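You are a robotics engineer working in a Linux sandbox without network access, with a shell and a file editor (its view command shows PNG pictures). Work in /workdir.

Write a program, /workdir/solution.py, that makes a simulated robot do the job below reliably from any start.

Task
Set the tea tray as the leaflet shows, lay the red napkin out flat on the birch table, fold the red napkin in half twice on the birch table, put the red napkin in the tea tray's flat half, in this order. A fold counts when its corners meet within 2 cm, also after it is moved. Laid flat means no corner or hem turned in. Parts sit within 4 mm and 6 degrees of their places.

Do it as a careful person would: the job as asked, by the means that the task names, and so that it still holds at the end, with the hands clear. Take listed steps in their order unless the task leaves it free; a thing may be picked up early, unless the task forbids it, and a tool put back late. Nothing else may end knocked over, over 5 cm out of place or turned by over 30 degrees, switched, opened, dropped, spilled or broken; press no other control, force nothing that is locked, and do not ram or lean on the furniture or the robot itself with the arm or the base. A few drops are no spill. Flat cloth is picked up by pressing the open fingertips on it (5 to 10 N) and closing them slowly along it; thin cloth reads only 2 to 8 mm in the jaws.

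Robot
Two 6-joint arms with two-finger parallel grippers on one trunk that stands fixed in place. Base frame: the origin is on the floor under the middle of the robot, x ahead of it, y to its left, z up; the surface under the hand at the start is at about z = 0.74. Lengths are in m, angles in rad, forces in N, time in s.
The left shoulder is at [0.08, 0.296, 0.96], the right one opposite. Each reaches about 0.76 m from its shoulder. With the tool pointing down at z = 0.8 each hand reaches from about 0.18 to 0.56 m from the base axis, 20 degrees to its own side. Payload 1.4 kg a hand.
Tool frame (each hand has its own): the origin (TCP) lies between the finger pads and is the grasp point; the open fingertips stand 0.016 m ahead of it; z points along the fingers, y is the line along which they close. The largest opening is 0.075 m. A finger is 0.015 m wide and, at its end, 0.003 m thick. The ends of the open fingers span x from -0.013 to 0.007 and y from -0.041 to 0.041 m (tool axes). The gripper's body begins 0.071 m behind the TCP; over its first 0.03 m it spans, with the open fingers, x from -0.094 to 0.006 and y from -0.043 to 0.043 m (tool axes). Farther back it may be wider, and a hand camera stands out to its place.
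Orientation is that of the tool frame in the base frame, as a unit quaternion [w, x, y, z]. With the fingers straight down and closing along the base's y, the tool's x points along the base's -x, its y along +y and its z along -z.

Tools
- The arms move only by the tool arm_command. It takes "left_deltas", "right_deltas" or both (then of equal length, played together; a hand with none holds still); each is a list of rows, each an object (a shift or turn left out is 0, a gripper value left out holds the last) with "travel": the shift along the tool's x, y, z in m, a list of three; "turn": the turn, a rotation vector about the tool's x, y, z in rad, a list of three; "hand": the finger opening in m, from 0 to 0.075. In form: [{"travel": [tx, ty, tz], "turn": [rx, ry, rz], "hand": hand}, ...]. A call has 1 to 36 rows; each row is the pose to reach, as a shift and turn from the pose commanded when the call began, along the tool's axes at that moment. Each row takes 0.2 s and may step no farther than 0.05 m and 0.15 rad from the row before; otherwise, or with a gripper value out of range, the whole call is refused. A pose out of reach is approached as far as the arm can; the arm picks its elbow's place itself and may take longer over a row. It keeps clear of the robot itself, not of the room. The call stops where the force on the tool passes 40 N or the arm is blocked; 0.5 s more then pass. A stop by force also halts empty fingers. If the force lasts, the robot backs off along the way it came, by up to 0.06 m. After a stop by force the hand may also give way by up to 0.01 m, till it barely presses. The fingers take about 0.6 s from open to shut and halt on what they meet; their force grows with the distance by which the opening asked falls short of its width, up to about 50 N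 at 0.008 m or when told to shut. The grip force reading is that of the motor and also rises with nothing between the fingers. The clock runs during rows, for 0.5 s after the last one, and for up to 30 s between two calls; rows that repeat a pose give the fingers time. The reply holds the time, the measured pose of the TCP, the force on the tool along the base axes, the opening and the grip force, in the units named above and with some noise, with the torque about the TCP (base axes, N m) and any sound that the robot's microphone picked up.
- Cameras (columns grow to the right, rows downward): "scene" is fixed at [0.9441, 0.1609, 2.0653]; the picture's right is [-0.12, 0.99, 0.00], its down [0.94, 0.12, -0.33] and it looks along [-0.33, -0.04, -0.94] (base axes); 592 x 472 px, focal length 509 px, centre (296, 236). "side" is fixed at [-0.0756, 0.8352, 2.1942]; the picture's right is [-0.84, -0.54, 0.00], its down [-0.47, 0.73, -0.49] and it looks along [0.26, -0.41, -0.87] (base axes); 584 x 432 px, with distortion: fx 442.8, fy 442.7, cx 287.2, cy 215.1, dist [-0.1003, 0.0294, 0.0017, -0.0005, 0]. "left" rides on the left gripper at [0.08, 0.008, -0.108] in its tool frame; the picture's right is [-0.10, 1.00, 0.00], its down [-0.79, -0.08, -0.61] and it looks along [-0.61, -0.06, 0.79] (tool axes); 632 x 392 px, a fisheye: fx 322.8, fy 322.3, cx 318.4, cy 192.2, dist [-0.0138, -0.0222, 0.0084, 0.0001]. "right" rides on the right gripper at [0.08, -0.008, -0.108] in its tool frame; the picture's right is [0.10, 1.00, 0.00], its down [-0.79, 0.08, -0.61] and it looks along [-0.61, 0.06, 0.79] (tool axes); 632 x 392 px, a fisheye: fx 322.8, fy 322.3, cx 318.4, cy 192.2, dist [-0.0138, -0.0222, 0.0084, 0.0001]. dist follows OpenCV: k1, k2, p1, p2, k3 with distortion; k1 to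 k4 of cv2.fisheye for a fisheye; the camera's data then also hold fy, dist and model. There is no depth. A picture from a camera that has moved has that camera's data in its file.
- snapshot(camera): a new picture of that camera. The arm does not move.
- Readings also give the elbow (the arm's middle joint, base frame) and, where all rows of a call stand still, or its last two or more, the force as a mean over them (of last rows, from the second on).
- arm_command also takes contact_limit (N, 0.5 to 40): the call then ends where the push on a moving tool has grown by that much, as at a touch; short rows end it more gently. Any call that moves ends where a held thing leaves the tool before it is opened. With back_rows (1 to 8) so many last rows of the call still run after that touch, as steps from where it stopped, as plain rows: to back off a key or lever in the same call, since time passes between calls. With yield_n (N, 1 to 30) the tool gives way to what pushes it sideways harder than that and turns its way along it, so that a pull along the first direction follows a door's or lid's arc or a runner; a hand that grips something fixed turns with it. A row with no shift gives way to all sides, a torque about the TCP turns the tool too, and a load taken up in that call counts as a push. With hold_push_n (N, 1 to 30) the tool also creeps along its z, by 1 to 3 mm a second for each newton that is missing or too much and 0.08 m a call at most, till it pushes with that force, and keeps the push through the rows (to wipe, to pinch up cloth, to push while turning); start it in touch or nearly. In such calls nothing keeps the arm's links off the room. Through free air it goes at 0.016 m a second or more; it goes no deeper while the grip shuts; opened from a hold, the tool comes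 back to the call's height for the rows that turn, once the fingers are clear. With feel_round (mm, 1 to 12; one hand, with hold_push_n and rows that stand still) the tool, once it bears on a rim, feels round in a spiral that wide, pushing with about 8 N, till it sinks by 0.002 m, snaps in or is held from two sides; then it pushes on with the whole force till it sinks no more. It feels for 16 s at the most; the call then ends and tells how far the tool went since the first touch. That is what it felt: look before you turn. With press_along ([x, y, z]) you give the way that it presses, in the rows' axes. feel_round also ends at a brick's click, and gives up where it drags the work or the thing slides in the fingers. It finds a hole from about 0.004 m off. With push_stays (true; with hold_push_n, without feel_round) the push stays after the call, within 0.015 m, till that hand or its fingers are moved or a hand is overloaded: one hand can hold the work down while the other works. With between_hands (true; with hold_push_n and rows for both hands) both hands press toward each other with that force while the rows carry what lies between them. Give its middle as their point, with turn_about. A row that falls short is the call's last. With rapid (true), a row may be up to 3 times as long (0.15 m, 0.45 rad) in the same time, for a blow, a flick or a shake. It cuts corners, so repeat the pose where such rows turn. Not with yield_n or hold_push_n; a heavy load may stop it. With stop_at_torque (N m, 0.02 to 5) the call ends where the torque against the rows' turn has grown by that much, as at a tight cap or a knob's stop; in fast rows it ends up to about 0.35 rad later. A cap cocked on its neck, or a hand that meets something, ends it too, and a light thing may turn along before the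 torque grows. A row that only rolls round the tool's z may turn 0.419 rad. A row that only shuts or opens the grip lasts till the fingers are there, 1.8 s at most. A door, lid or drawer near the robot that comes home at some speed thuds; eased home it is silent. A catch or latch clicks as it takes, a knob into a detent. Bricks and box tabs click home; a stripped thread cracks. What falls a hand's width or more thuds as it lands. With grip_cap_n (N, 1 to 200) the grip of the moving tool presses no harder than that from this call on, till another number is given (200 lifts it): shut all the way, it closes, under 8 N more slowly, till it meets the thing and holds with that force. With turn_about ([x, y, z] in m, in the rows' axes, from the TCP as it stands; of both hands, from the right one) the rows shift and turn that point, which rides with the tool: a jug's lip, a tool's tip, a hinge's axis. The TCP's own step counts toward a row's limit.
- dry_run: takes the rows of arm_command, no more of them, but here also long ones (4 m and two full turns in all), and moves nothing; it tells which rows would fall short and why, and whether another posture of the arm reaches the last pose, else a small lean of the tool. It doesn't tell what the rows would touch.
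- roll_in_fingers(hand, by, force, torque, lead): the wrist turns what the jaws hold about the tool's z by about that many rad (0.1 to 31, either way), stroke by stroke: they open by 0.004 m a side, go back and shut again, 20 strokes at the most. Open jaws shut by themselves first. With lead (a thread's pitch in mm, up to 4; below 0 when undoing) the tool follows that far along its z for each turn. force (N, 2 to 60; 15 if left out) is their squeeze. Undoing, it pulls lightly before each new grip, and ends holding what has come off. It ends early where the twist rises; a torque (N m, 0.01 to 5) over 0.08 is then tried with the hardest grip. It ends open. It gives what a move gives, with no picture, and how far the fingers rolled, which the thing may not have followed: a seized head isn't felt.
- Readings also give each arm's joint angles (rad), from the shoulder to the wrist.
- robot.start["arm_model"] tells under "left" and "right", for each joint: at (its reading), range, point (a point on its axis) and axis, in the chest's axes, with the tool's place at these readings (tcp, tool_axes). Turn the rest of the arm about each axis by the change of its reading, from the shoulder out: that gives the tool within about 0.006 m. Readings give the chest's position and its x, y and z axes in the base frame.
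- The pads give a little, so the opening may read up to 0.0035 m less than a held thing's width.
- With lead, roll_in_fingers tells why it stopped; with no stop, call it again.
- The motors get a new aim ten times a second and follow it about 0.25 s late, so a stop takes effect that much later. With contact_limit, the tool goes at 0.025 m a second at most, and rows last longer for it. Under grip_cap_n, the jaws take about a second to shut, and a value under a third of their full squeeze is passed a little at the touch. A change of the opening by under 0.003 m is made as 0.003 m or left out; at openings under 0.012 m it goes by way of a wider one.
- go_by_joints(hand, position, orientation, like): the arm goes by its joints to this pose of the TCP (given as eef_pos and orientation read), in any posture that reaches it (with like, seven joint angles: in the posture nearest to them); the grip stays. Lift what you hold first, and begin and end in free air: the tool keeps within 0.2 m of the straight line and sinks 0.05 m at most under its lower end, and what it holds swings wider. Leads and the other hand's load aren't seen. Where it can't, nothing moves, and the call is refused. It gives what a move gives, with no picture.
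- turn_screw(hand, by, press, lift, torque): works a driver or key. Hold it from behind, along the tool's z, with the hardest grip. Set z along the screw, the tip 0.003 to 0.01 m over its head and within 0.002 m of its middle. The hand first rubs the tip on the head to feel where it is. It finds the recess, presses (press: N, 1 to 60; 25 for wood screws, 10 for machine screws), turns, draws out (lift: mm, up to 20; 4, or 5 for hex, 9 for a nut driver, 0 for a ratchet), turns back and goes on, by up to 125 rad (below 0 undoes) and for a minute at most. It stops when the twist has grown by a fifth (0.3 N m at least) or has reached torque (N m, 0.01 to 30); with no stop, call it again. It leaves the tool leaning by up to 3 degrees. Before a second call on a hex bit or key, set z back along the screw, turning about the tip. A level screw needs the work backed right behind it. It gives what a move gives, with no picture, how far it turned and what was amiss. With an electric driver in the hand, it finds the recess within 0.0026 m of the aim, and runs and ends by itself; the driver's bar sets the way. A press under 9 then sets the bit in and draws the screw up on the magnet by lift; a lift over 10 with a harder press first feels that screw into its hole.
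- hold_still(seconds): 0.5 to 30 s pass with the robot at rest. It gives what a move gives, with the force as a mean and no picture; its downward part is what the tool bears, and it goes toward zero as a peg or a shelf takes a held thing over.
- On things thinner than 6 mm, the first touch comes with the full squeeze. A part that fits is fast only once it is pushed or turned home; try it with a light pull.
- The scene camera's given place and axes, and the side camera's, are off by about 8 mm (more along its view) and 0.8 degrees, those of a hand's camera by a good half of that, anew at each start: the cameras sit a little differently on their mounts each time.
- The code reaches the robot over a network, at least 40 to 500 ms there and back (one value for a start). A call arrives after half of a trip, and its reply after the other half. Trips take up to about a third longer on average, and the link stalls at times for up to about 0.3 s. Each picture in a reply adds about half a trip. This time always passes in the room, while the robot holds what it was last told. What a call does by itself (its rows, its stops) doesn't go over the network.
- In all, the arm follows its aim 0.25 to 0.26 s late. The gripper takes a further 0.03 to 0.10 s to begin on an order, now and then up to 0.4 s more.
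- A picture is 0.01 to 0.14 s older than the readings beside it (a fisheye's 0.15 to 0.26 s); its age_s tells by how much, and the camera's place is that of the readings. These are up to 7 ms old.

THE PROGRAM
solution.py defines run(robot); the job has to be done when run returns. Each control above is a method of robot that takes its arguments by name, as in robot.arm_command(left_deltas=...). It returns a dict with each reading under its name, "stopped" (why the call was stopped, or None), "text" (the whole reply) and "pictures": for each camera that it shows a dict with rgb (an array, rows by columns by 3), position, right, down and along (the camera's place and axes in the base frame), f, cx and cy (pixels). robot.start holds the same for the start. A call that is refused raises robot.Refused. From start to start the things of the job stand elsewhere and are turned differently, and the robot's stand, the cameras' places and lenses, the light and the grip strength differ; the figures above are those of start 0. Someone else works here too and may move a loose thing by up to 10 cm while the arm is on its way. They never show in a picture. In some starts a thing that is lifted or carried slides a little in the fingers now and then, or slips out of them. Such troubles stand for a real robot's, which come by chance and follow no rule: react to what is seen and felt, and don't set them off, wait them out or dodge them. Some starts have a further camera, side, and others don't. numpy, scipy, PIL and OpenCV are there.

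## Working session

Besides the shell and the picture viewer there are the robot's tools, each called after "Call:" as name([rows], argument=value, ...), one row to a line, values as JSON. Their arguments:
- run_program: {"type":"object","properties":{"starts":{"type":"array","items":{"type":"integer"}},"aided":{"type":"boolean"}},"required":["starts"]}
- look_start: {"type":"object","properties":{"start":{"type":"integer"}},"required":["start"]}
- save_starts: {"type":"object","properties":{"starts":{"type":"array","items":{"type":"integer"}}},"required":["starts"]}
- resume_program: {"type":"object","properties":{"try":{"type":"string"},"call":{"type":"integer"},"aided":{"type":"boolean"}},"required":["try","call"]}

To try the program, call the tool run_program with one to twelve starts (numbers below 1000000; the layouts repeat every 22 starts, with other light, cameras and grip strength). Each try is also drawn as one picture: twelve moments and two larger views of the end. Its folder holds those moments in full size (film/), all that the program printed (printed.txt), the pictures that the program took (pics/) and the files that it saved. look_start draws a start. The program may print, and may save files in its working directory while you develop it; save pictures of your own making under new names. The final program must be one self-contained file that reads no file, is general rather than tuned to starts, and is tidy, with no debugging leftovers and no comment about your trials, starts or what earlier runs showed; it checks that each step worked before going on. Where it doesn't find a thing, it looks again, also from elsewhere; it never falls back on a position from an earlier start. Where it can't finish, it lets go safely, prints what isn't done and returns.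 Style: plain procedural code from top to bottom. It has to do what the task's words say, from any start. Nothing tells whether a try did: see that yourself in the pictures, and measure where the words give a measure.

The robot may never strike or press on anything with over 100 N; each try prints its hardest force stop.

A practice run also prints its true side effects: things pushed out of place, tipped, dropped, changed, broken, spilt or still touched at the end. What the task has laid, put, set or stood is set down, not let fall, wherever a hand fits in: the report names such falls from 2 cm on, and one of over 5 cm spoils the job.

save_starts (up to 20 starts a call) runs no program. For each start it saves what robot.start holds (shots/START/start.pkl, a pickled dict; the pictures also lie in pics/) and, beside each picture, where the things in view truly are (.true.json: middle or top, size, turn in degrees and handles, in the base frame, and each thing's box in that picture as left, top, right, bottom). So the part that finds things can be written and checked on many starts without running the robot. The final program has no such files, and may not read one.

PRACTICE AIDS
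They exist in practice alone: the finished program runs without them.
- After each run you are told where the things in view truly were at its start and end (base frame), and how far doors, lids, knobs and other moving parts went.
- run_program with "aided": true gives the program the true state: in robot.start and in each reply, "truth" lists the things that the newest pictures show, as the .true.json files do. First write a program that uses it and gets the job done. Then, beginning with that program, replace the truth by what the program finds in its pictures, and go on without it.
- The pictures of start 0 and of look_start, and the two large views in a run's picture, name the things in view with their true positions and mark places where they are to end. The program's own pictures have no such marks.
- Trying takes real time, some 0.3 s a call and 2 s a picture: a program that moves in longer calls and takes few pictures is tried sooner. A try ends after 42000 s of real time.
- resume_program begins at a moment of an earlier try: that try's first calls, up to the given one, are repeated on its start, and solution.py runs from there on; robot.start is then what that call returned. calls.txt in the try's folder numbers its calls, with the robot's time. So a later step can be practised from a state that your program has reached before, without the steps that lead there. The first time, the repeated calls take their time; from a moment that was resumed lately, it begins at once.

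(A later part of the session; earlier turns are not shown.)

```bash
cd /workdir && ls && wc -l src/*.py exp/m2.py exp/f1.py
```

```text
ba.py
ba2.py
ba3.py
ba4.py
ba5.py
build.py
cams.pkl
cl.py
corr.pkl
cs.py
dg.sh
dv.py
exp
fing.py
flats.pkl
ims.pkl
kin.py
lib.py
lib_old.py
o1.txt
o2.txt
old_d_parts.py
old_e_cloth.py
pics
pl.py
ps.py
runs
shots
solution.py
src
src_bak10
src_bak5
src_bak6
src_bak7
src_bak8
src_bak9
src_dev.py
start0
t1.py
t10.py
t11.py
t12.py
t13.py
t14.py
t15.py
t16.py
t17.py
t18.py
t19.py
t2.py
t20.py
t21.py
t22.py
t23.py
t24.py
t25.py
t26.py
t27.py
t28.py
t29.py
t3.py
t30.py
t31.py
t32.py
t33.py
t34.py
t35.py
t36.py
t37.py
t38.py
t39.py
t4.py
t40.py
t41.py
t42.py
t43.py
t44.py
t45.py
t46.py
t47.py
t48.py
t49.py
t5.py
t50.py
t51.py
t52.py
t53.py
t54.py
t55.py
t56.py
t57.py
t58.py
t59.py
t6.py
t7.py
t8.py
t9.py
tl.py
v
vis.py
   281 src/a_base.py
   272 src/b_vision.py
   246 src/c_room.py
   590 src/d_parts.py
   136 src/e_cloth.py
   375 src/f_hands.py
   216 src/g_lay.py
   122 src/h_fold.py
    57 exp/m2.py
    36 exp/f1.py
  2331 total
```

```bash
cd /workdir && cat exp/m2.py && cat exp/f1.py
```

```text
STATE={207:'054_start207',208:'054_start208',198:'054_start198',218:'054_start218',201:'054_start201'}
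INS={'left':np.array((.054,-.011)),'right':np.array((.024,.024))}
DRIFT={'left':np.array((.024,0)),'right':np.array((.009,.009))}
def z_spots(middle,across):
    return {h:p+turned(INS[h],across) for h,p in crease_spots(middle,across,SIDE/4).items()}
def z_dirs(across): return {'left':across,'right':across-np.pi/4}
def z_places(w):
    places=[]
    for ahead,aside,across in grid((.04,.02),(.06,.03),(15*DEG,15*DEG))+(.08,-.25,15*DEG):
        middle=table_spot(w,ahead,aside)
        things,edges=free_room(w,rim_of(middle+SIDE/4*toward(across),across,(SIDE/4,SIDE/4)))
        back=min(ahead+.06+SIDE/4*np.sin(across),middle[0]-PLATE[0]-.01)/np.cos(across)
        if things>.015 and edges>.025:
            steps=[(0,0,.05),(.3,-.04,.2),(.7,0,.305),(1,back,.305),(1,back,.25),(1,-.115,.195),(1,-.14,.14),(1,-.085,.105),(1,-.03,.05),(1,0,0)]
            places.append((-across+2*aside-ahead-5*max(0,.04-things),z_spots(middle,across),z_dirs(across),across,steps))
    return places
def plan_z(w,o):
    c=four_corners(o); L=np.linalg.norm(sides_of(c),axis=1)
    i=min(np.argsort(L)[:2],key=lambda i:(c[i]+sides_of(c)[i]/2)[0])
    tips={'left':c[i],'right':c[(i+1)%4]}; across=bearing(tips['left']-tips['right'])-np.pi/2
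    spots={h:tips[h]+turned(INS[h],across) for h in HANDS}
    choices=[(worth,ends,dirs,wrapped(a-across),-toward(a),0*UP,steps) for worth,ends,dirs,a,steps in z_places(w)]
    return plan_carry(w,spots,z_dirs(across),choices,(8,8,3),.004),across
def corner_seen(w,view,near,outs):
    xs,ys=map_axes(w); i,j=np.nonzero(cv2.erode(np.uint8(red_map(w,view)>0),np.ones((2,2),np.uint8),anchor=(0,0)))
    p=np.c_[xs[i],ys[j]]+CELL/2-near; p=p[np.linalg.norm(p,axis=1)<.08]
    tip=p[np.argmax(p@outs.sum(0))]; p=p[np.linalg.norm(p-tip,axis=1)<.035]
    return near+(np.max(p@outs.T,0)+CELL/2)@outs
def zfold(w,red,o):
    (mark,routes),a=plan_z(w,o); print('  fold',round(mark,2),routes and describe(routes))
    D={h:np.r_[turned(DRIFT[h],a),0] for h in HANDS}
    T=hover(w,{h:shifted(r[0],-D[h]) for h,r in routes.items()},red,OPEN,True)
    set_grip(w,'left',.048)
    pinch(w,T,{'left':9,'right':5},D)
    shot(w,'took',HANDS)
    if not holding(w,HANDS): print('NOT TAKEN'); return
    ends={h:r[-1] for h,r in routes.items()}
    across=bearing(tip_of(ends['left'])-tip_of(ends['right']))-bearing(INS['left']-INS['right']+(0,SIDE/2))
    for k in range(2,9):
        d=toward(a+[0,0,.3,.7,1,1,1,1,1][k]*wrapped(across-a))
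        routes['left'][k]=shifted(routes['left'][k],-.028*np.r_[d,1]*(.6 if k==8 else 1))
    move_hands(w,{h:r[1:5] for h,r in routes.items()},.12,rest=2); shot(w,'hang',HANDS)
    move_hands(w,{h:r[5:8] for h,r in routes.items()},.08,rest=2); shot(w,'out',HANDS)
    move_hands(w,{h:r[8:10] for h,r in routes.items()},.06,rest=2); settle(w); shot(w,'back',HANDS)
    for h,side in zip(HANDS,(1,-1)):
        outs=toward(across+np.array([np.pi,side*np.pi/2])); near=tip_of(ends[h])[:2]-turned(INS[h],across)
        c=corner_seen(w,look(w,h),near,outs); print('  corner',h,np.round((c-near)*1000),'true',np.round((tcorners(w)[:,:2]-near)*1000).tolist() if side<0 else '')
        ends[h]=shifted(ends[h],np.r_[c-near,0])
    move_hands(w,{h:[shifted(e,.012*UP),e] for h,e in ends.items()},.04,rest=2); shot(w,'down',HANDS)
    print('  at',np.round((tcorners(w)[:,:2]-c)@outs.T*1000).tolist())
    settle(w,['left']); open_on_table(w,'left',-(PINCH/2+.003)*toward(across))
    withdraw(w,HANDS,.06); shot(w,'free',HANDS)
    seen(w,'fold2'); print('  at',np.round((tcorners(w)[:,:2]-c)@outs.T*1000).tolist())
def run(robot):
    w=resumed(robot,'/workdir/runs/%s/w_fold1.pkl'%STATE[start_number()])
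    red,o=seen(w,'fold1')
    zfold(w,red,o)
def gaps(w):
    c=tcorners(w); return ' '.join(f'{i}{j}:{int(np.linalg.norm(c[i]-c[j])*1000)}' for i in range(4) for j in range(i))
def seen(w,tag):
    red,o=see_napkin(w); c=four_corners(o); shot(w,tag); print(tag.upper(),gaps(w),np.round(np.linalg.norm(sides_of(c),axis=1)*1000),round(np.abs(beyond(c,o)).max()*1000),round(area_of(o)/SIDE**2,3)); checkpoint(w,tag); return red,o
def cloth(w,stage=0,kind=0):
    if stage<1:
        r=lay_flat(w); checkpoint(w,'flat'); print('RESULT',bool(r))
        if not r: return
    if stage<2:
        for _ in range(2):
            red,o=see_napkin(w)
            if area_of(o)<.9*SIDE**2 or first_fold(w,red,o): break
            print('FAILED fold1')
    if stage<3:
        for _ in range(2):
            red,o=seen(w,'fold1')
            if area_of(o)>.7*SIDE**2: return
            if area_of(o)<.45*SIDE**2 or second_fold(w,red,o): break
            print('FAILED fold2')
    for _ in range(2):
        red,o=seen(w,'fold2')
        if area_of(o)>.4*SIDE**2: return
        if put_in_tray(w,red,o,kind): break
        print('FAILED tray')
    take(w,'left'); seen(w,'tray')
def run_all(robot):
    w=make_world(robot); views=calibrate(w)
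    try: set_tray(w,views)
    except RuntimeError as e: print('PARTS FAILED',e)
    park(w); checkpoint(w,'parts'); cloth(w,0,[0,1,0,1,2][start_number()%5])
def begin(robot):
    w=make_world(robot); views=calibrate(w)
    for n in PARTS:
        t=robot.truth.get(n)
        if t: w['parts'][n]=pose(np.array(t['centre'])-UP*height(n)/2+np.r_[w['places']['table'][:2]-robot.truth['birch table']['top'][:2],0])
    return w
```

Call:
resume_program(try="054_start208", call=170, aided=true)

```text
start 208: the program ran to its end; ended at 396 s after 60 calls; force stops 1, the hardest at 48 N; side effects: none; picture: runs/067_start208/film.png
truly, at the start (base frame, m): wooden tea tray middle [0.51, 0.38, 0.751], turned -90.0 degrees; tea cup middle [0.261, 0.623, 0.781], turned 161.0 degrees; mint tea tin middle [0.265, 0.33, 0.776], turned 120.0 degrees; sugar pot middle [0.368, 0.233, 0.767], turned -83.0 degrees; tea infuser middle [0.371, 0.626, 0.772], turned -72.0 degrees; cup lid middle [0.267, 0.42, 0.761], turned 122.0 degrees; sugar pot lid middle [0.294, 0.174, 0.757], turned -114.0 degrees; red napkin middle [0.37, -0.21, 0.757], its own corners [[0.397, -0.118, 0.757], [0.402, -0.218, 0.741], [0.412, -0.364, 0.741], [0.248, -0.178, 0.741]], 37% lying open; birch table top [0.63, 0.22, 0.74], turned -90.0 degrees; tea tray's flat half top [0.51, 0.304, 0.745], turned -90.0 degrees; drying board middle [0.315, 0.39, 0.744], turned -90.0 degrees
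truly, at the end (base frame, m): wooden tea tray middle [0.51, 0.38, 0.751], turned -90.0 degrees; tea cup middle [0.261, 0.623, 0.781], turned 161.0 degrees; mint tea tin middle [0.265, 0.33, 0.776], turned 120.0 degrees; sugar pot middle [0.368, 0.233, 0.767], turned -83.0 degrees; tea infuser middle [0.371, 0.626, 0.772], turned -72.0 degrees; cup lid middle [0.267, 0.42, 0.761], turned 122.0 degrees; sugar pot lid middle [0.294, 0.174, 0.757], turned -114.0 degrees; red napkin middle [0.4, 0.038, 0.752], its own corners [[0.335, -0.012, 0.741], [0.334, -0.034, 0.747], [0.327, -0.043, 0.746], [0.32, -0.002, 0.741]], 20% lying open; birch table top [0.63, 0.22, 0.74], turned -90.0 degrees; tea tray's flat half top [0.51, 0.304, 0.745], turned -90.0 degrees; moisture meter middle [0.25, -0.567, 0.91], turned 90.0 degrees; copper watering jug middle [0.038, -0.631, 0.962], turned -70.0 degrees; drying board middle [0.315, 0.39, 0.744], turned -90.0 degrees; seedling tray middle [0.52, -0.61, 0.934], turned 90.0 degrees; soaking bowl middle [-0.17, -0.58, 0.928], turned 90.0 degrees
```

Call:
resume_program(try="054_start198", call=145, aided=true)

```text
start 198: the program ran to its end; ended at 413 s after 59 calls; force stops 0; side effects: none; picture: runs/068_start198/film.png
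truly, at the start (base frame, m): wooden tea tray middle [0.516, 0.351, 0.751], turned -86.0 degrees; tea cup middle [0.338, 0.543, 0.784], turned 59.0 degrees; mint tea tin middle [0.294, 0.283, 0.778], turned -112.0 degrees; sugar pot middle [0.341, 0.213, 0.77], turned 107.0 degrees; tea infuser middle [0.315, 0.46, 0.775], turned -90.0 degrees; cup lid middle [0.315, 0.37, 0.763], turned -90.0 degrees; sugar pot lid middle [0.285, 0.121, 0.757], turned -139.0 degrees; red napkin middle [0.42, -0.223, 0.756], its own corners [[0.445, -0.117, 0.765], [0.452, -0.228, 0.741], [0.47, -0.364, 0.75], [0.321, -0.165, 0.741]], 35% lying open; birch table top [0.63, 0.17, 0.74], turned -90.0 degrees; tea tray's flat half top [0.522, 0.274, 0.745], turned -86.0 degrees; drying board middle [0.315, 0.34, 0.744], turned -90.0 degrees
truly, at the end (base frame, m): wooden tea tray middle [0.516, 0.351, 0.751], turned -86.0 degrees; tea cup middle [0.338, 0.543, 0.784], turned 59.0 degrees; mint tea tin middle [0.294, 0.283, 0.778], turned -112.0 degrees; sugar pot middle [0.341, 0.213, 0.77], turned 107.0 degrees; tea infuser middle [0.315, 0.46, 0.775], turned -90.0 degrees; cup lid middle [0.315, 0.37, 0.763], turned -90.0 degrees; sugar pot lid middle [0.285, 0.121, 0.757], turned -139.0 degrees; red napkin middle [0.4, -0.051, 0.747], its own corners [[0.378, -0.127, 0.741], [0.36, -0.129, 0.755], [0.357, -0.131, 0.755], [0.357, -0.144, 0.741]], 26% lying open; birch table top [0.63, 0.17, 0.74], turned -90.0 degrees; tea tray's flat half top [0.522, 0.274, 0.745], turned -86.0 degrees; moisture meter middle [0.25, -0.617, 0.91], turned 90.0 degrees; drying board middle [0.315, 0.34, 0.744], turned -90.0 degrees; copper watering jug middle [0.038, -0.681, 0.962], turned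 -70.0 degrees; seedling tray middle [0.52, -0.66, 0.934], turned 90.0 degrees; soaking bowl middle [-0.17, -0.63, 0.928], turned 90.0 degrees
```

Call:
resume_program(try="054_start207", call=155, aided=true)

```text
start 207: the program ran to its end; ended at 352 s after 59 calls; force stops 0; side effects: none; picture: runs/069_start207/film.png
truly, at the start (base frame, m): wooden tea tray middle [0.502, 0.376, 0.751], turned -91.0 degrees; tea cup middle [0.284, 0.558, 0.784], turned 169.0 degrees; mint tea tin middle [0.285, 0.292, 0.778], turned 147.0 degrees; sugar pot middle [0.276, 0.215, 0.77], turned 24.0 degrees; tea infuser middle [0.315, 0.46, 0.775], turned -90.0 degrees; cup lid middle [0.266, 0.382, 0.761], turned -172.0 degrees; sugar pot lid middle [0.315, 0.127, 0.757], turned -90.0 degrees; red napkin middle [0.469, -0.253, 0.758], its own corners [[0.477, -0.165, 0.764], [0.503, -0.249, 0.741], [0.531, -0.391, 0.741], [0.34, -0.208, 0.741]], 36% lying open; birch table top [0.63, 0.17, 0.74], turned -90.0 degrees; tea tray's flat half top [0.501, 0.3, 0.745], turned -91.0 degrees; drying board middle [0.315, 0.34, 0.744], turned -90.0 degrees
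truly, at the end (base frame, m): wooden tea tray middle [0.502, 0.376, 0.751], turned -91.0 degrees; tea cup middle [0.284, 0.558, 0.784], turned 169.0 degrees; mint tea tin middle [0.285, 0.292, 0.778], turned 147.0 degrees; sugar pot middle [0.276, 0.215, 0.77], turned 24.0 degrees; tea infuser middle [0.315, 0.46, 0.775], turned -90.0 degrees; cup lid middle [0.266, 0.382, 0.761], turned -172.0 degrees; sugar pot lid middle [0.315, 0.127, 0.757], turned -90.0 degrees; red napkin middle [0.342, -0.034, 0.751], its own corners [[0.26, -0.057, 0.741], [0.267, -0.083, 0.746], [0.261, -0.078, 0.748], [0.245, -0.072, 0.741]], 21% lying open; birch table top [0.63, 0.17, 0.74], turned -90.0 degrees; tea tray's flat half top [0.501, 0.3, 0.745], turned -91.0 degrees; moisture meter middle [0.25, -0.617, 0.91], turned 90.0 degrees; copper watering jug middle [0.038, -0.681, 0.962], turned -70.0 degrees; drying board middle [0.315, 0.34, 0.744], turned -90.0 degrees; seedling tray middle [0.52, -0.66, 0.934], turned 90.0 degrees; soaking bowl middle [-0.17, -0.63, 0.928], turned 90.0 degrees
```

```bash
cd /workdir && cat src/a_base.py src/e_cloth.py
```

```text
"""Set the tea tray, lay the napkin flat, fold it twice and put it in the tray.

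Poses are 4 x 4 matrices in the base frame; lengths are in metres and angles in radians.
The dict `w` holds all that the program knows about the robot and the room.
"""
import cv2
import numpy as np
from scipy.optimize import least_squares
from scipy.spatial.distance import cdist
from scipy.spatial.transform import Rotation

HANDS = ("left", "right")
JOINTS = [0, 1, 3, 4, 5, 6]            # the readings list a seventh joint, which is rigid
TABLE_Z = 0.74
OPEN = 0.075
TIP = 0.016                            # the fingertips stand this far ahead of the TCP
UP = np.array([0.0, 0.0, 1.0])
DEG = np.pi / 180


# ---------------------------------------------------------------- geometry

def unit(v):
    v = np.asarray(v, float)
    return v / np.maximum(np.linalg.norm(v, axis=-1, keepdims=True), 1e-12)


def rot(v):
    """Rotation matrix of a rotation vector."""
    x, y, z = v
    angle = np.sqrt(x * x + y * y + z * z) + 1e-12
    k = np.array([[0, -z, y], [z, 0, -x], [-y, x, 0]]) / angle
    return np.eye(3) + np.sin(angle) * k + (1 - np.cos(angle)) * k @ k


def rotvec(matrix):
    return Rotation.from_matrix(matrix).as_rotvec()


def pose(position=(0, 0, 0), turn=np.eye(3)):
    matrix = np.eye(4)
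    matrix[:3, :3], matrix[:3, 3] = turn, position
    return matrix


def small_motion(x):
    return pose(x[:3], rot(x[3:6]))


def on_table(place):
    """Pose of a thing that lies on the table at (x, y, yaw)."""
    return pose((place[0], place[1], TABLE_Z), rot((0, 0, place[2])))


def inverse(matrix):
    return pose(-matrix[:3, :3].T @ matrix[:3, 3], matrix[:3, :3].T)


def apply(matrix, points):
    return np.asarray(points, float) @ matrix[:3, :3].T + matrix[:3, 3]


def shifted(matrix, by):
    return pose(matrix[:3, 3] + by, matrix[:3, :3])


def tool(azimuth, lean):
    """Tool axes: level fingers that point down, leaned by `lean` toward `azimuth`."""
    return rot((0, 0, azimuth)) @ rot((0, -lean, 0)) @ np.diag([-1.0, 1.0, -1.0])


def between(a, b, share):
    turn = rot(share * rotvec(b[:3, :3] @ a[:3, :3].T))
    return pose(a[:3, 3] + share * (b[:3, 3] - a[:3, 3]), turn @ a[:3, :3])


def apart(a, b):
    """Distance and angle between two poses."""
    return np.linalg.norm(a[:3, 3] - b[:3, 3]), np.linalg.norm(rotvec(a[:3, :3] @ b[:3, :3].T))


# ---------------------------------------------------------------- the arms' kinematics

def forward(arm, q):
    """Tool pose and the joints' places for joint angles q."""
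    turn, shift, places = np.eye(3), np.zeros(3), []
    for point, axis, angle in zip(arm["points"], arm["axes"], q - arm["at"]):
        places.append(turn @ point + shift)
        step = rot(turn @ axis * angle)
        turn, shift = step @ turn, step @ (shift - places[-1]) + places[-1]
    return pose(shift, turn) @ arm["tool"], np.array(places)


def make_arm(start, hand):
    """Link lengths and joint directions, from the model that the robot gives of itself."""
    model, chest = start["arm_model"][hand], np.array(start["chest position"])
    arm = {"points": np.array(model["point"])[JOINTS] + chest, "axes": unit(np.array(model["axis"])[JOINTS]),
           "at": np.array(model["at"])[JOINTS], "range": np.array(model["range"])[JOINTS],
           "tool": pose(model["tcp"] + chest, Rotation.from_matrix(np.transpose(model["tool_axes"])).as_matrix())}
    square = np.array([0, 0, np.pi / 2, 0, np.pi / 2, 0])
    tip, places = forward(arm, square)
    axes = [rotvec(forward(arm, square + step)[0][:3, :3] @ tip[:3, :3].T) for step in np.eye(6)]
    wrist = np.array([places[4, 0], places[0, 1], places[5, 2]])
    fore = places[3] - places[2]
    arm.update(base=places[0], shoulder=places[1] - places[0], upper=places[2, 2] - places[1, 2],
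               fore=np.hypot(fore[0], fore[2]), crank=np.arctan2(fore[2], fore[0]), link=wrist[0] - places[3, 0],
               wrist=apply(inverse(tip), wrist), signs=np.sign([axes[0][2], axes[4][2], axes[5][0]]))
    return arm


def solve_joints(arm, target):
    """Joint angles for a tool pose, or for each of many. Out of reach, the elbow's bend comes out below zero."""
    wrist = np.moveaxis(target[..., :3, :3] @ arm["wrist"] + target[..., :3, 3] - arm["base"], -1, 0)
    swing = np.arctan2(wrist[1], wrist[0])
    x, y, z = np.moveaxis(target[..., :3, 1:3], (-2, -1), (0, 1))
    x, y = np.cos(swing) * x + np.sin(swing) * y, np.cos(swing) * y - np.sin(swing) * x
    pitch, yaw = np.arctan2(-z[1], x[1]), np.arcsin(np.clip(y[1], -1, 1))
    roll = np.arctan2(np.sin(pitch) * x[0] + np.cos(pitch) * z[0],
                      np.cos(yaw) * y[0] - np.sin(yaw) * (np.cos(pitch) * x[0] - np.sin(pitch) * z[0]))
    out = np.hypot(wrist[0], wrist[1]) - arm["shoulder"][0] - arm["link"] * np.cos(pitch)
    high = wrist[2] - arm["shoulder"][2] + arm["link"] * np.sin(pitch)
    cosine = (out ** 2 + high ** 2 - arm["upper"] ** 2 - arm["fore"] ** 2) / (2 * arm["upper"] * arm["fore"])
    bend = np.arccos(np.clip(cosine, -1, 1))
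    lift = np.arctan2(out, high) - np.arctan2(arm["fore"] * np.sin(bend), arm["upper"] + arm["fore"] * np.cos(bend))
    elbow = bend + arm["crank"]
    return np.stack([arm["signs"][0] * swing, lift, elbow - np.maximum(cosine - 1, 0), pitch - lift - elbow + np.pi / 2,
                     np.pi / 2 + arm["signs"][1] * yaw, arm["signs"][2] * roll], -1)


# Per arm: joint offsets (6), sag of the three lifting joints (3), the base's seat (6), the camera's seat (6).
ARM_SIGMA = np.r_[[0.05] * 6, [0.04] * 3, [0.006] * 3, [0.012] * 3, 0.0035, 0.0035, 0.006, [0.006] * 3]


def base_seat(arm, errors):
    return pose(arm["base"]) @ small_motion(errors[9:15]) @ pose(-arm["base"])


def correction(arm, errors, q):
    """The motion that takes the tool from where it is read to where it is."""
    read, places = forward(arm, q)
    levers = np.linalg.norm(apply(read, (-0.04, 0, -0.15))[:2] - places[1:4, :2], axis=1) - (0.3, 0.3, 0.06)
    offsets = errors[:6] + np.r_[0, errors[6:9] * levers * 3, 0, 0]
    return base_seat(arm, errors) @ forward(arm, q + offsets)[0] @ inverse(read)


def best_correction(w, hand, q):
    """The same, with what the hand's last picture added."""
    return w["local"][hand] @ correction(w["arms"][hand], w["errors"][hand], q)


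def as_read(w, hand, target):
    """The pose that the arm will read when its tool truly is at `target`."""
    read = target
    for _ in range(3):
        read = inverse(best_correction(w, hand, solve_joints(w["arms"][hand], read))) @ target
    return read


def joint_room(w, hand, target):
    """How far the arm is from being stretched out and its joints from their ends (below 0: out of reach)."""
    arm, errors = w["arms"][hand], w["errors"][hand]
    q = solve_joints(arm, inverse(base_seat(arm, errors)) @ target)
    bend = q[..., 2] - arm["crank"] - max(errors[2], 0)
    ends = np.minimum(q - errors[:6] - arm["range"][:, 0], arm["range"][:, 1] - q + errors[:6]).min(-1)
    return np.minimum(ends, 0.98 - np.cos(np.maximum(bend, 0)) + np.minimum(bend, 0))


def joints_now(w, hand):
    return np.array(w["reading"][hand + "_joint angles"])[JOINTS]


def read_pose(w, hand):
    s, x, y, z = w["reading"][hand + "_orientation"]
    return pose(w["reading"][hand + "_eef_pos"], Rotation.from_quat([x, y, z, s]).as_matrix())


def hand_pose(w, hand):
    return best_correction(w, hand, joints_now(w, hand)) @ read_pose(w, hand)


def opening(w, hand):
    return w["reading"][hand + "_width"]


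# ---------------------------------------------------------------- moving

def play(w, paths, grips=None, **options):
    """Run rows of tool poses, one list per hand; `grips` holds an opening, or one per row. True if all ran."""
    count = max(len(path) for path in paths.values())
    for first in range(0, count, 36):
        rows = {}
        for hand, path in paths.items():
            rows[hand + "_deltas"] = []
            origin = inverse(w["commanded"][hand])
            for index in range(first, min(first + 36, count)):
                w["commanded"][hand] = as_read(w, hand, path[min(index, len(path) - 1)])
                step = origin @ w["commanded"][hand]
                row = {"travel": step[:3, 3].tolist(), "turn": rotvec(step[:3, :3]).tolist()}
                if grips and hand in grips:
                    row["hand"] = float(np.clip(np.broadcast_to(grips[hand], count)[index], 0, OPEN))
                rows[hand + "_deltas"].append(row)
        w["reading"] = w["robot"].arm_command(**rows, **options)
        cut_short = bool(w["reading"]["stopped"]) or "out of reach" in w["reading"]["text"]
        if cut_short or "hold_push_n" in options:
            for hand in paths:
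                w["commanded"][hand] = read_pose(w, hand)
        if cut_short:
            return False
    return True


def aim(w, hand):
    """Where the tool has been told to be."""
    commanded = w["commanded"][hand]
    return best_correction(w, hand, solve_joints(w["arms"][hand], commanded)) @ commanded


def rows_along(routes, speed):
    """Rows that lead each hand through its list of poses, in step, with a soft start and end."""
    legs = [max(max(apart(a, b)[0] / speed, apart(a, b)[1] / min(0.6, 5 * speed)) for a, b in pairs) + 1e-6
            for pairs in zip(*[zip(route, route[1:]) for route in routes.values()])]
    marks = np.r_[0, np.cumsum(legs)]
    count = int(np.ceil(marks[-1] / 0.2))
    pace = np.r_[0.5, np.ones(count - 1), 0.5] if count > 1 else np.ones(1)
    steps = np.interp(np.cumsum(pace) / pace.sum() * marks[-1], marks, np.arange(len(marks)))
    legs = np.minimum(steps.astype(int), len(legs) - 1)
    return {hand: [between(route[leg], route[leg + 1], step - leg) for step, leg in zip(steps, legs)]
            for hand, route in routes.items()}


def move_hands(w, routes, speed=0.2, grips=None, rest=0, **options):
    """Move one or both hands through their lists of poses."""
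    paths = rows_along({hand: [aim(w, hand)] + list(route) for hand, route in routes.items()}, speed)
    return play(w, {hand: path + path[-1:] * rest for hand, path in paths.items()}, grips, **options)


def move(w, hand, *route, speed=0.2, grip=None, rest=0, **options):
    return move_hands(w, {hand: route}, speed, None if grip is None else {hand: grip}, rest, **options)


def come_to_rest(w):
    """Wait till the soft joints have stopped creeping."""
    for _ in range(5):
        before = [read_pose(w, hand) for hand in HANDS]
        w["reading"] = w["robot"].hold_still(seconds=0.5)
        if max(apart(a, read_pose(w, hand))[0] for a, hand in zip(before, HANDS)) < 0.0003:
            break


def sink_to(w, hand, target, **options):
    """Go down to a pose and rest there. Friction leaves the joints off their aim, by the same amount after each
    such descent, so from here on the reading is taken for the aim."""
    done = move(w, hand, target, speed=0.04, **options)
    come_to_rest(w)
    w["commanded"][hand] = read_pose(w, hand)
    print("    sunk", np.round((hand_pose(w, hand)[:3, 3] - target[:3, 3]) * 1000, 1))  #DBG
    return done


def come_down(w, hand, target, grip=None):
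    """Reach a pose in free air from above, with every joint coming from the same side as the last time."""
    aside = 0.008 * unit(np.cross(UP, target[:3, 3] - w["arms"][hand]["base"]))
    move(w, hand, shifted(target, 0.012 * UP + aside), shifted(target, 0.012 * UP), speed=0.06, grip=grip)
    return sink_to(w, hand, target)


def set_grip(w, hand, width, rows=2, **options):
    return play(w, {hand: [aim(w, hand)] * rows}, {hand: width}, **options)


def make_world(robot):
    w = {"robot": robot, "reading": robot.start, "arms": {hand: make_arm(robot.start, hand) for hand in HANDS},
         "errors": {hand: np.zeros(len(ARM_SIGMA)) for hand in HANDS},
         "local": {hand: np.eye(4) for hand in HANDS}, "parts": {}, "set": [], "held": {},
         "chance": np.random.default_rng(0),
         "fixed": [name for name in robot.start["pictures"] if name not in HANDS]}
    w["errors"].update({name: np.zeros(6) for name in w["fixed"]})
    w["commanded"] = {hand: read_pose(w, hand) for hand in HANDS}
    w["mounts"] = {hand: inverse(read_pose(w, hand)) @ stated_pose(robot.start["pictures"][hand]) for hand in HANDS}
    return w



# ---------------------------------------------------------------- seeing the napkin

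CELL = 0.002                               # of the map on which the napkin is drawn, and between points of its outline
SIDE = 0.31                                # of the napkin


def map_axes(w):
    table = w["places"]["table"]
    return table[0] + np.arange(-0.48, 0.3, CELL), table[1] + np.arange(-0.68, 0.4, CELL)


def red_map(w, view, level=0.002):
    """A map of the table from a picture: 1 where it shows the napkin, -1 where something else, 0 where nothing."""
    tint = top_view(view, tints(w, view), *map_axes(w), level)
    shows = top_view(view, view["free"], *map_axes(w), level) > 0.99
    (xs, ys), (x, y, z) = map_axes(w), view["pose"][:3, 3]
    shows &= np.hypot(xs[:, None] - x, ys - y) < 2.5 * (z - TABLE_Z)
    return shows * np.where((tint[..., 0] > 0.27) & (tint[..., 1] > -0.08), 1, -1).astype(np.float32)


def smoothed(ring_of_points, reach):
    weights = np.hanning(2 * reach + 3)[1:-1]
    return sum(np.roll(ring_of_points, by - reach, 0) * weight for by, weight in enumerate(weights / weights.sum()))


def napkin_outline(w, red):
    """Evenly spaced points round the largest red patch of a map, anticlockwise."""
    patches = cv2.morphologyEx(np.uint8(red > 0), cv2.MORPH_OPEN, np.ones((2, 2), np.uint8), anchor=(0, 0))
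    patches = np.roll(patches, (1, 1), (0, 1))
    cells = max(cv2.findContours(patches, cv2.RETR_EXTERNAL, cv2.CHAIN_APPROX_NONE)[0], key=cv2.contourArea)[:, 0]
    xs, ys = map_axes(w)
    points = smoothed(np.c_[xs[cells[:, 1]], ys[cells[:, 0]]], 2)
    along = np.r_[0, np.cumsum(np.linalg.norm(np.diff(points, axis=0), axis=1))]
    return np.transpose([np.interp(np.arange(0, along[-1], CELL), along, values) for values in points.T])


def cross(a, b):
    return a[..., 0] * b[..., 1] - a[..., 1] * b[..., 0]


def bearing(v):
    return np.arctan2(v[..., 1], v[..., 0])


def toward(angle):
    return np.stack([np.cos(angle), np.sin(angle)], -1)


def wrapped(angle, period=2 * np.pi):
    return (angle + period / 2) % period - period / 2


def area_of(outline):
    return cross(outline, np.roll(outline, -1, 0)).sum() / 2


def corner_marks(outline):
    """How much each point of an outline looks like a corner of the napkin (0 to 1), and the way inward from it."""
    marks = 1
    for reach, angle, leeway in ((7, 100, 30), (14, 95, 28), (24, 92, 30)):
        ahead, behind = (unit(np.roll(outline, by, 0) - outline) for by in (-reach, reach))
        inside = (bearing(behind) - bearing(ahead)) % (2 * np.pi)
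        marks = marks / (1 + ((inside / DEG - angle) / leeway) ** 2)
    return marks, bearing(ahead) + inside / 2


def likely_corners(outline):
    """The indices of an outline's most corner-like points."""
    marks = corner_marks(outline)[0]
    return np.flatnonzero((marks >= np.max([np.roll(marks, by) for by in range(-12, 13)], 0)) & (marks > 0.02))


def likely_hems(outline):
    """Pairs of likely corners with a whole hem between them, anticlockwise, as (mark, first, second); the best first."""
    marks, hems = corner_marks(outline)[0], []
    for first in likely_corners(outline):
        for second in likely_corners(outline):
            hem = np.roll(outline, -first, 0)[:(second - first) % len(outline) + 1]
            length, span = len(hem) * CELL, np.linalg.norm(hem[-1] - hem[0])
            if 0.55 * SIDE < length < 1.15 * SIDE:
                notches = np.maximum(-wrapped(np.diff(bearing(np.diff(hem[::8], axis=0)))), 0).sum()
                doubt = ((length - 0.97 * SIDE) / 0.08) ** 2 + ((length - span) / 0.1) ** 2 + (notches / 0.7) ** 2
                hems.append((np.sqrt(marks[first] * marks[second]) / (1 + doubt), first, second))
    return sorted(hems, reverse=True)


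def turned(points, angle):
    return np.asarray(points) @ rot(angle * UP)[:2, :2].T


def sides_of(corners):
    return np.roll(corners, -1, 0) - corners


def beyond(corners, points):
    """How far points lie outside a polygon whose corners run anticlockwise (below 0: inside)."""
    return cross(points[:, None] - corners, unit(sides_of(corners))).max(1)


def four_corners(outline):
    """The corners of the four straight sides that fit an outline best, anticlockwise."""
    corners = cv2.boxPoints(cv2.minAreaRect(np.float32(outline))).astype(float)
    corners = corners[::int(np.sign(area_of(corners)))]

    def misfit(x):
        return np.r_[beyond(x.reshape(4, 2), outline), 0.1 * (x - corners.ravel())]

    return least_squares(misfit, corners.ravel(), loss="cauchy", f_scale=0.002).x.reshape(4, 2)


def tips_of(outline):
    """The indices of a four-cornered outline's corners, anticlockwise."""
    corners = four_corners(outline)
    ways = unit(sides_of(corners))
    return (outline @ (np.roll(ways, 1, 0) - ways).T).argmax(0)


def side_middles(outline):
    """The middles of a four-cornered outline's sides, anticlockwise."""
    tips = tips_of(outline)
    return outline[(tips + (np.roll(tips, -1) - tips) % len(outline) // 2) % len(outline)]


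def hems_of(outline):
    """A napkin's outline as edges to look for in pictures."""
    along = np.c_[unit(np.roll(outline, -2, 0) - np.roll(outline, 2, 0)), 0 * outline[:, 0]]
    return outline_of(np.c_[outline, 0 * outline[:, 0] + TABLE_Z + 0.002], along, np.cross(along, UP), (0, 0.7, 0.3))[::3]


def see_napkin(w):
    """The map of the napkin and its outline, seen with the hands out of the way."""
    park(w)
    red = red_map(w, take(w, w["fixed"][0]))
    return red, napkin_outline(w, red)
```

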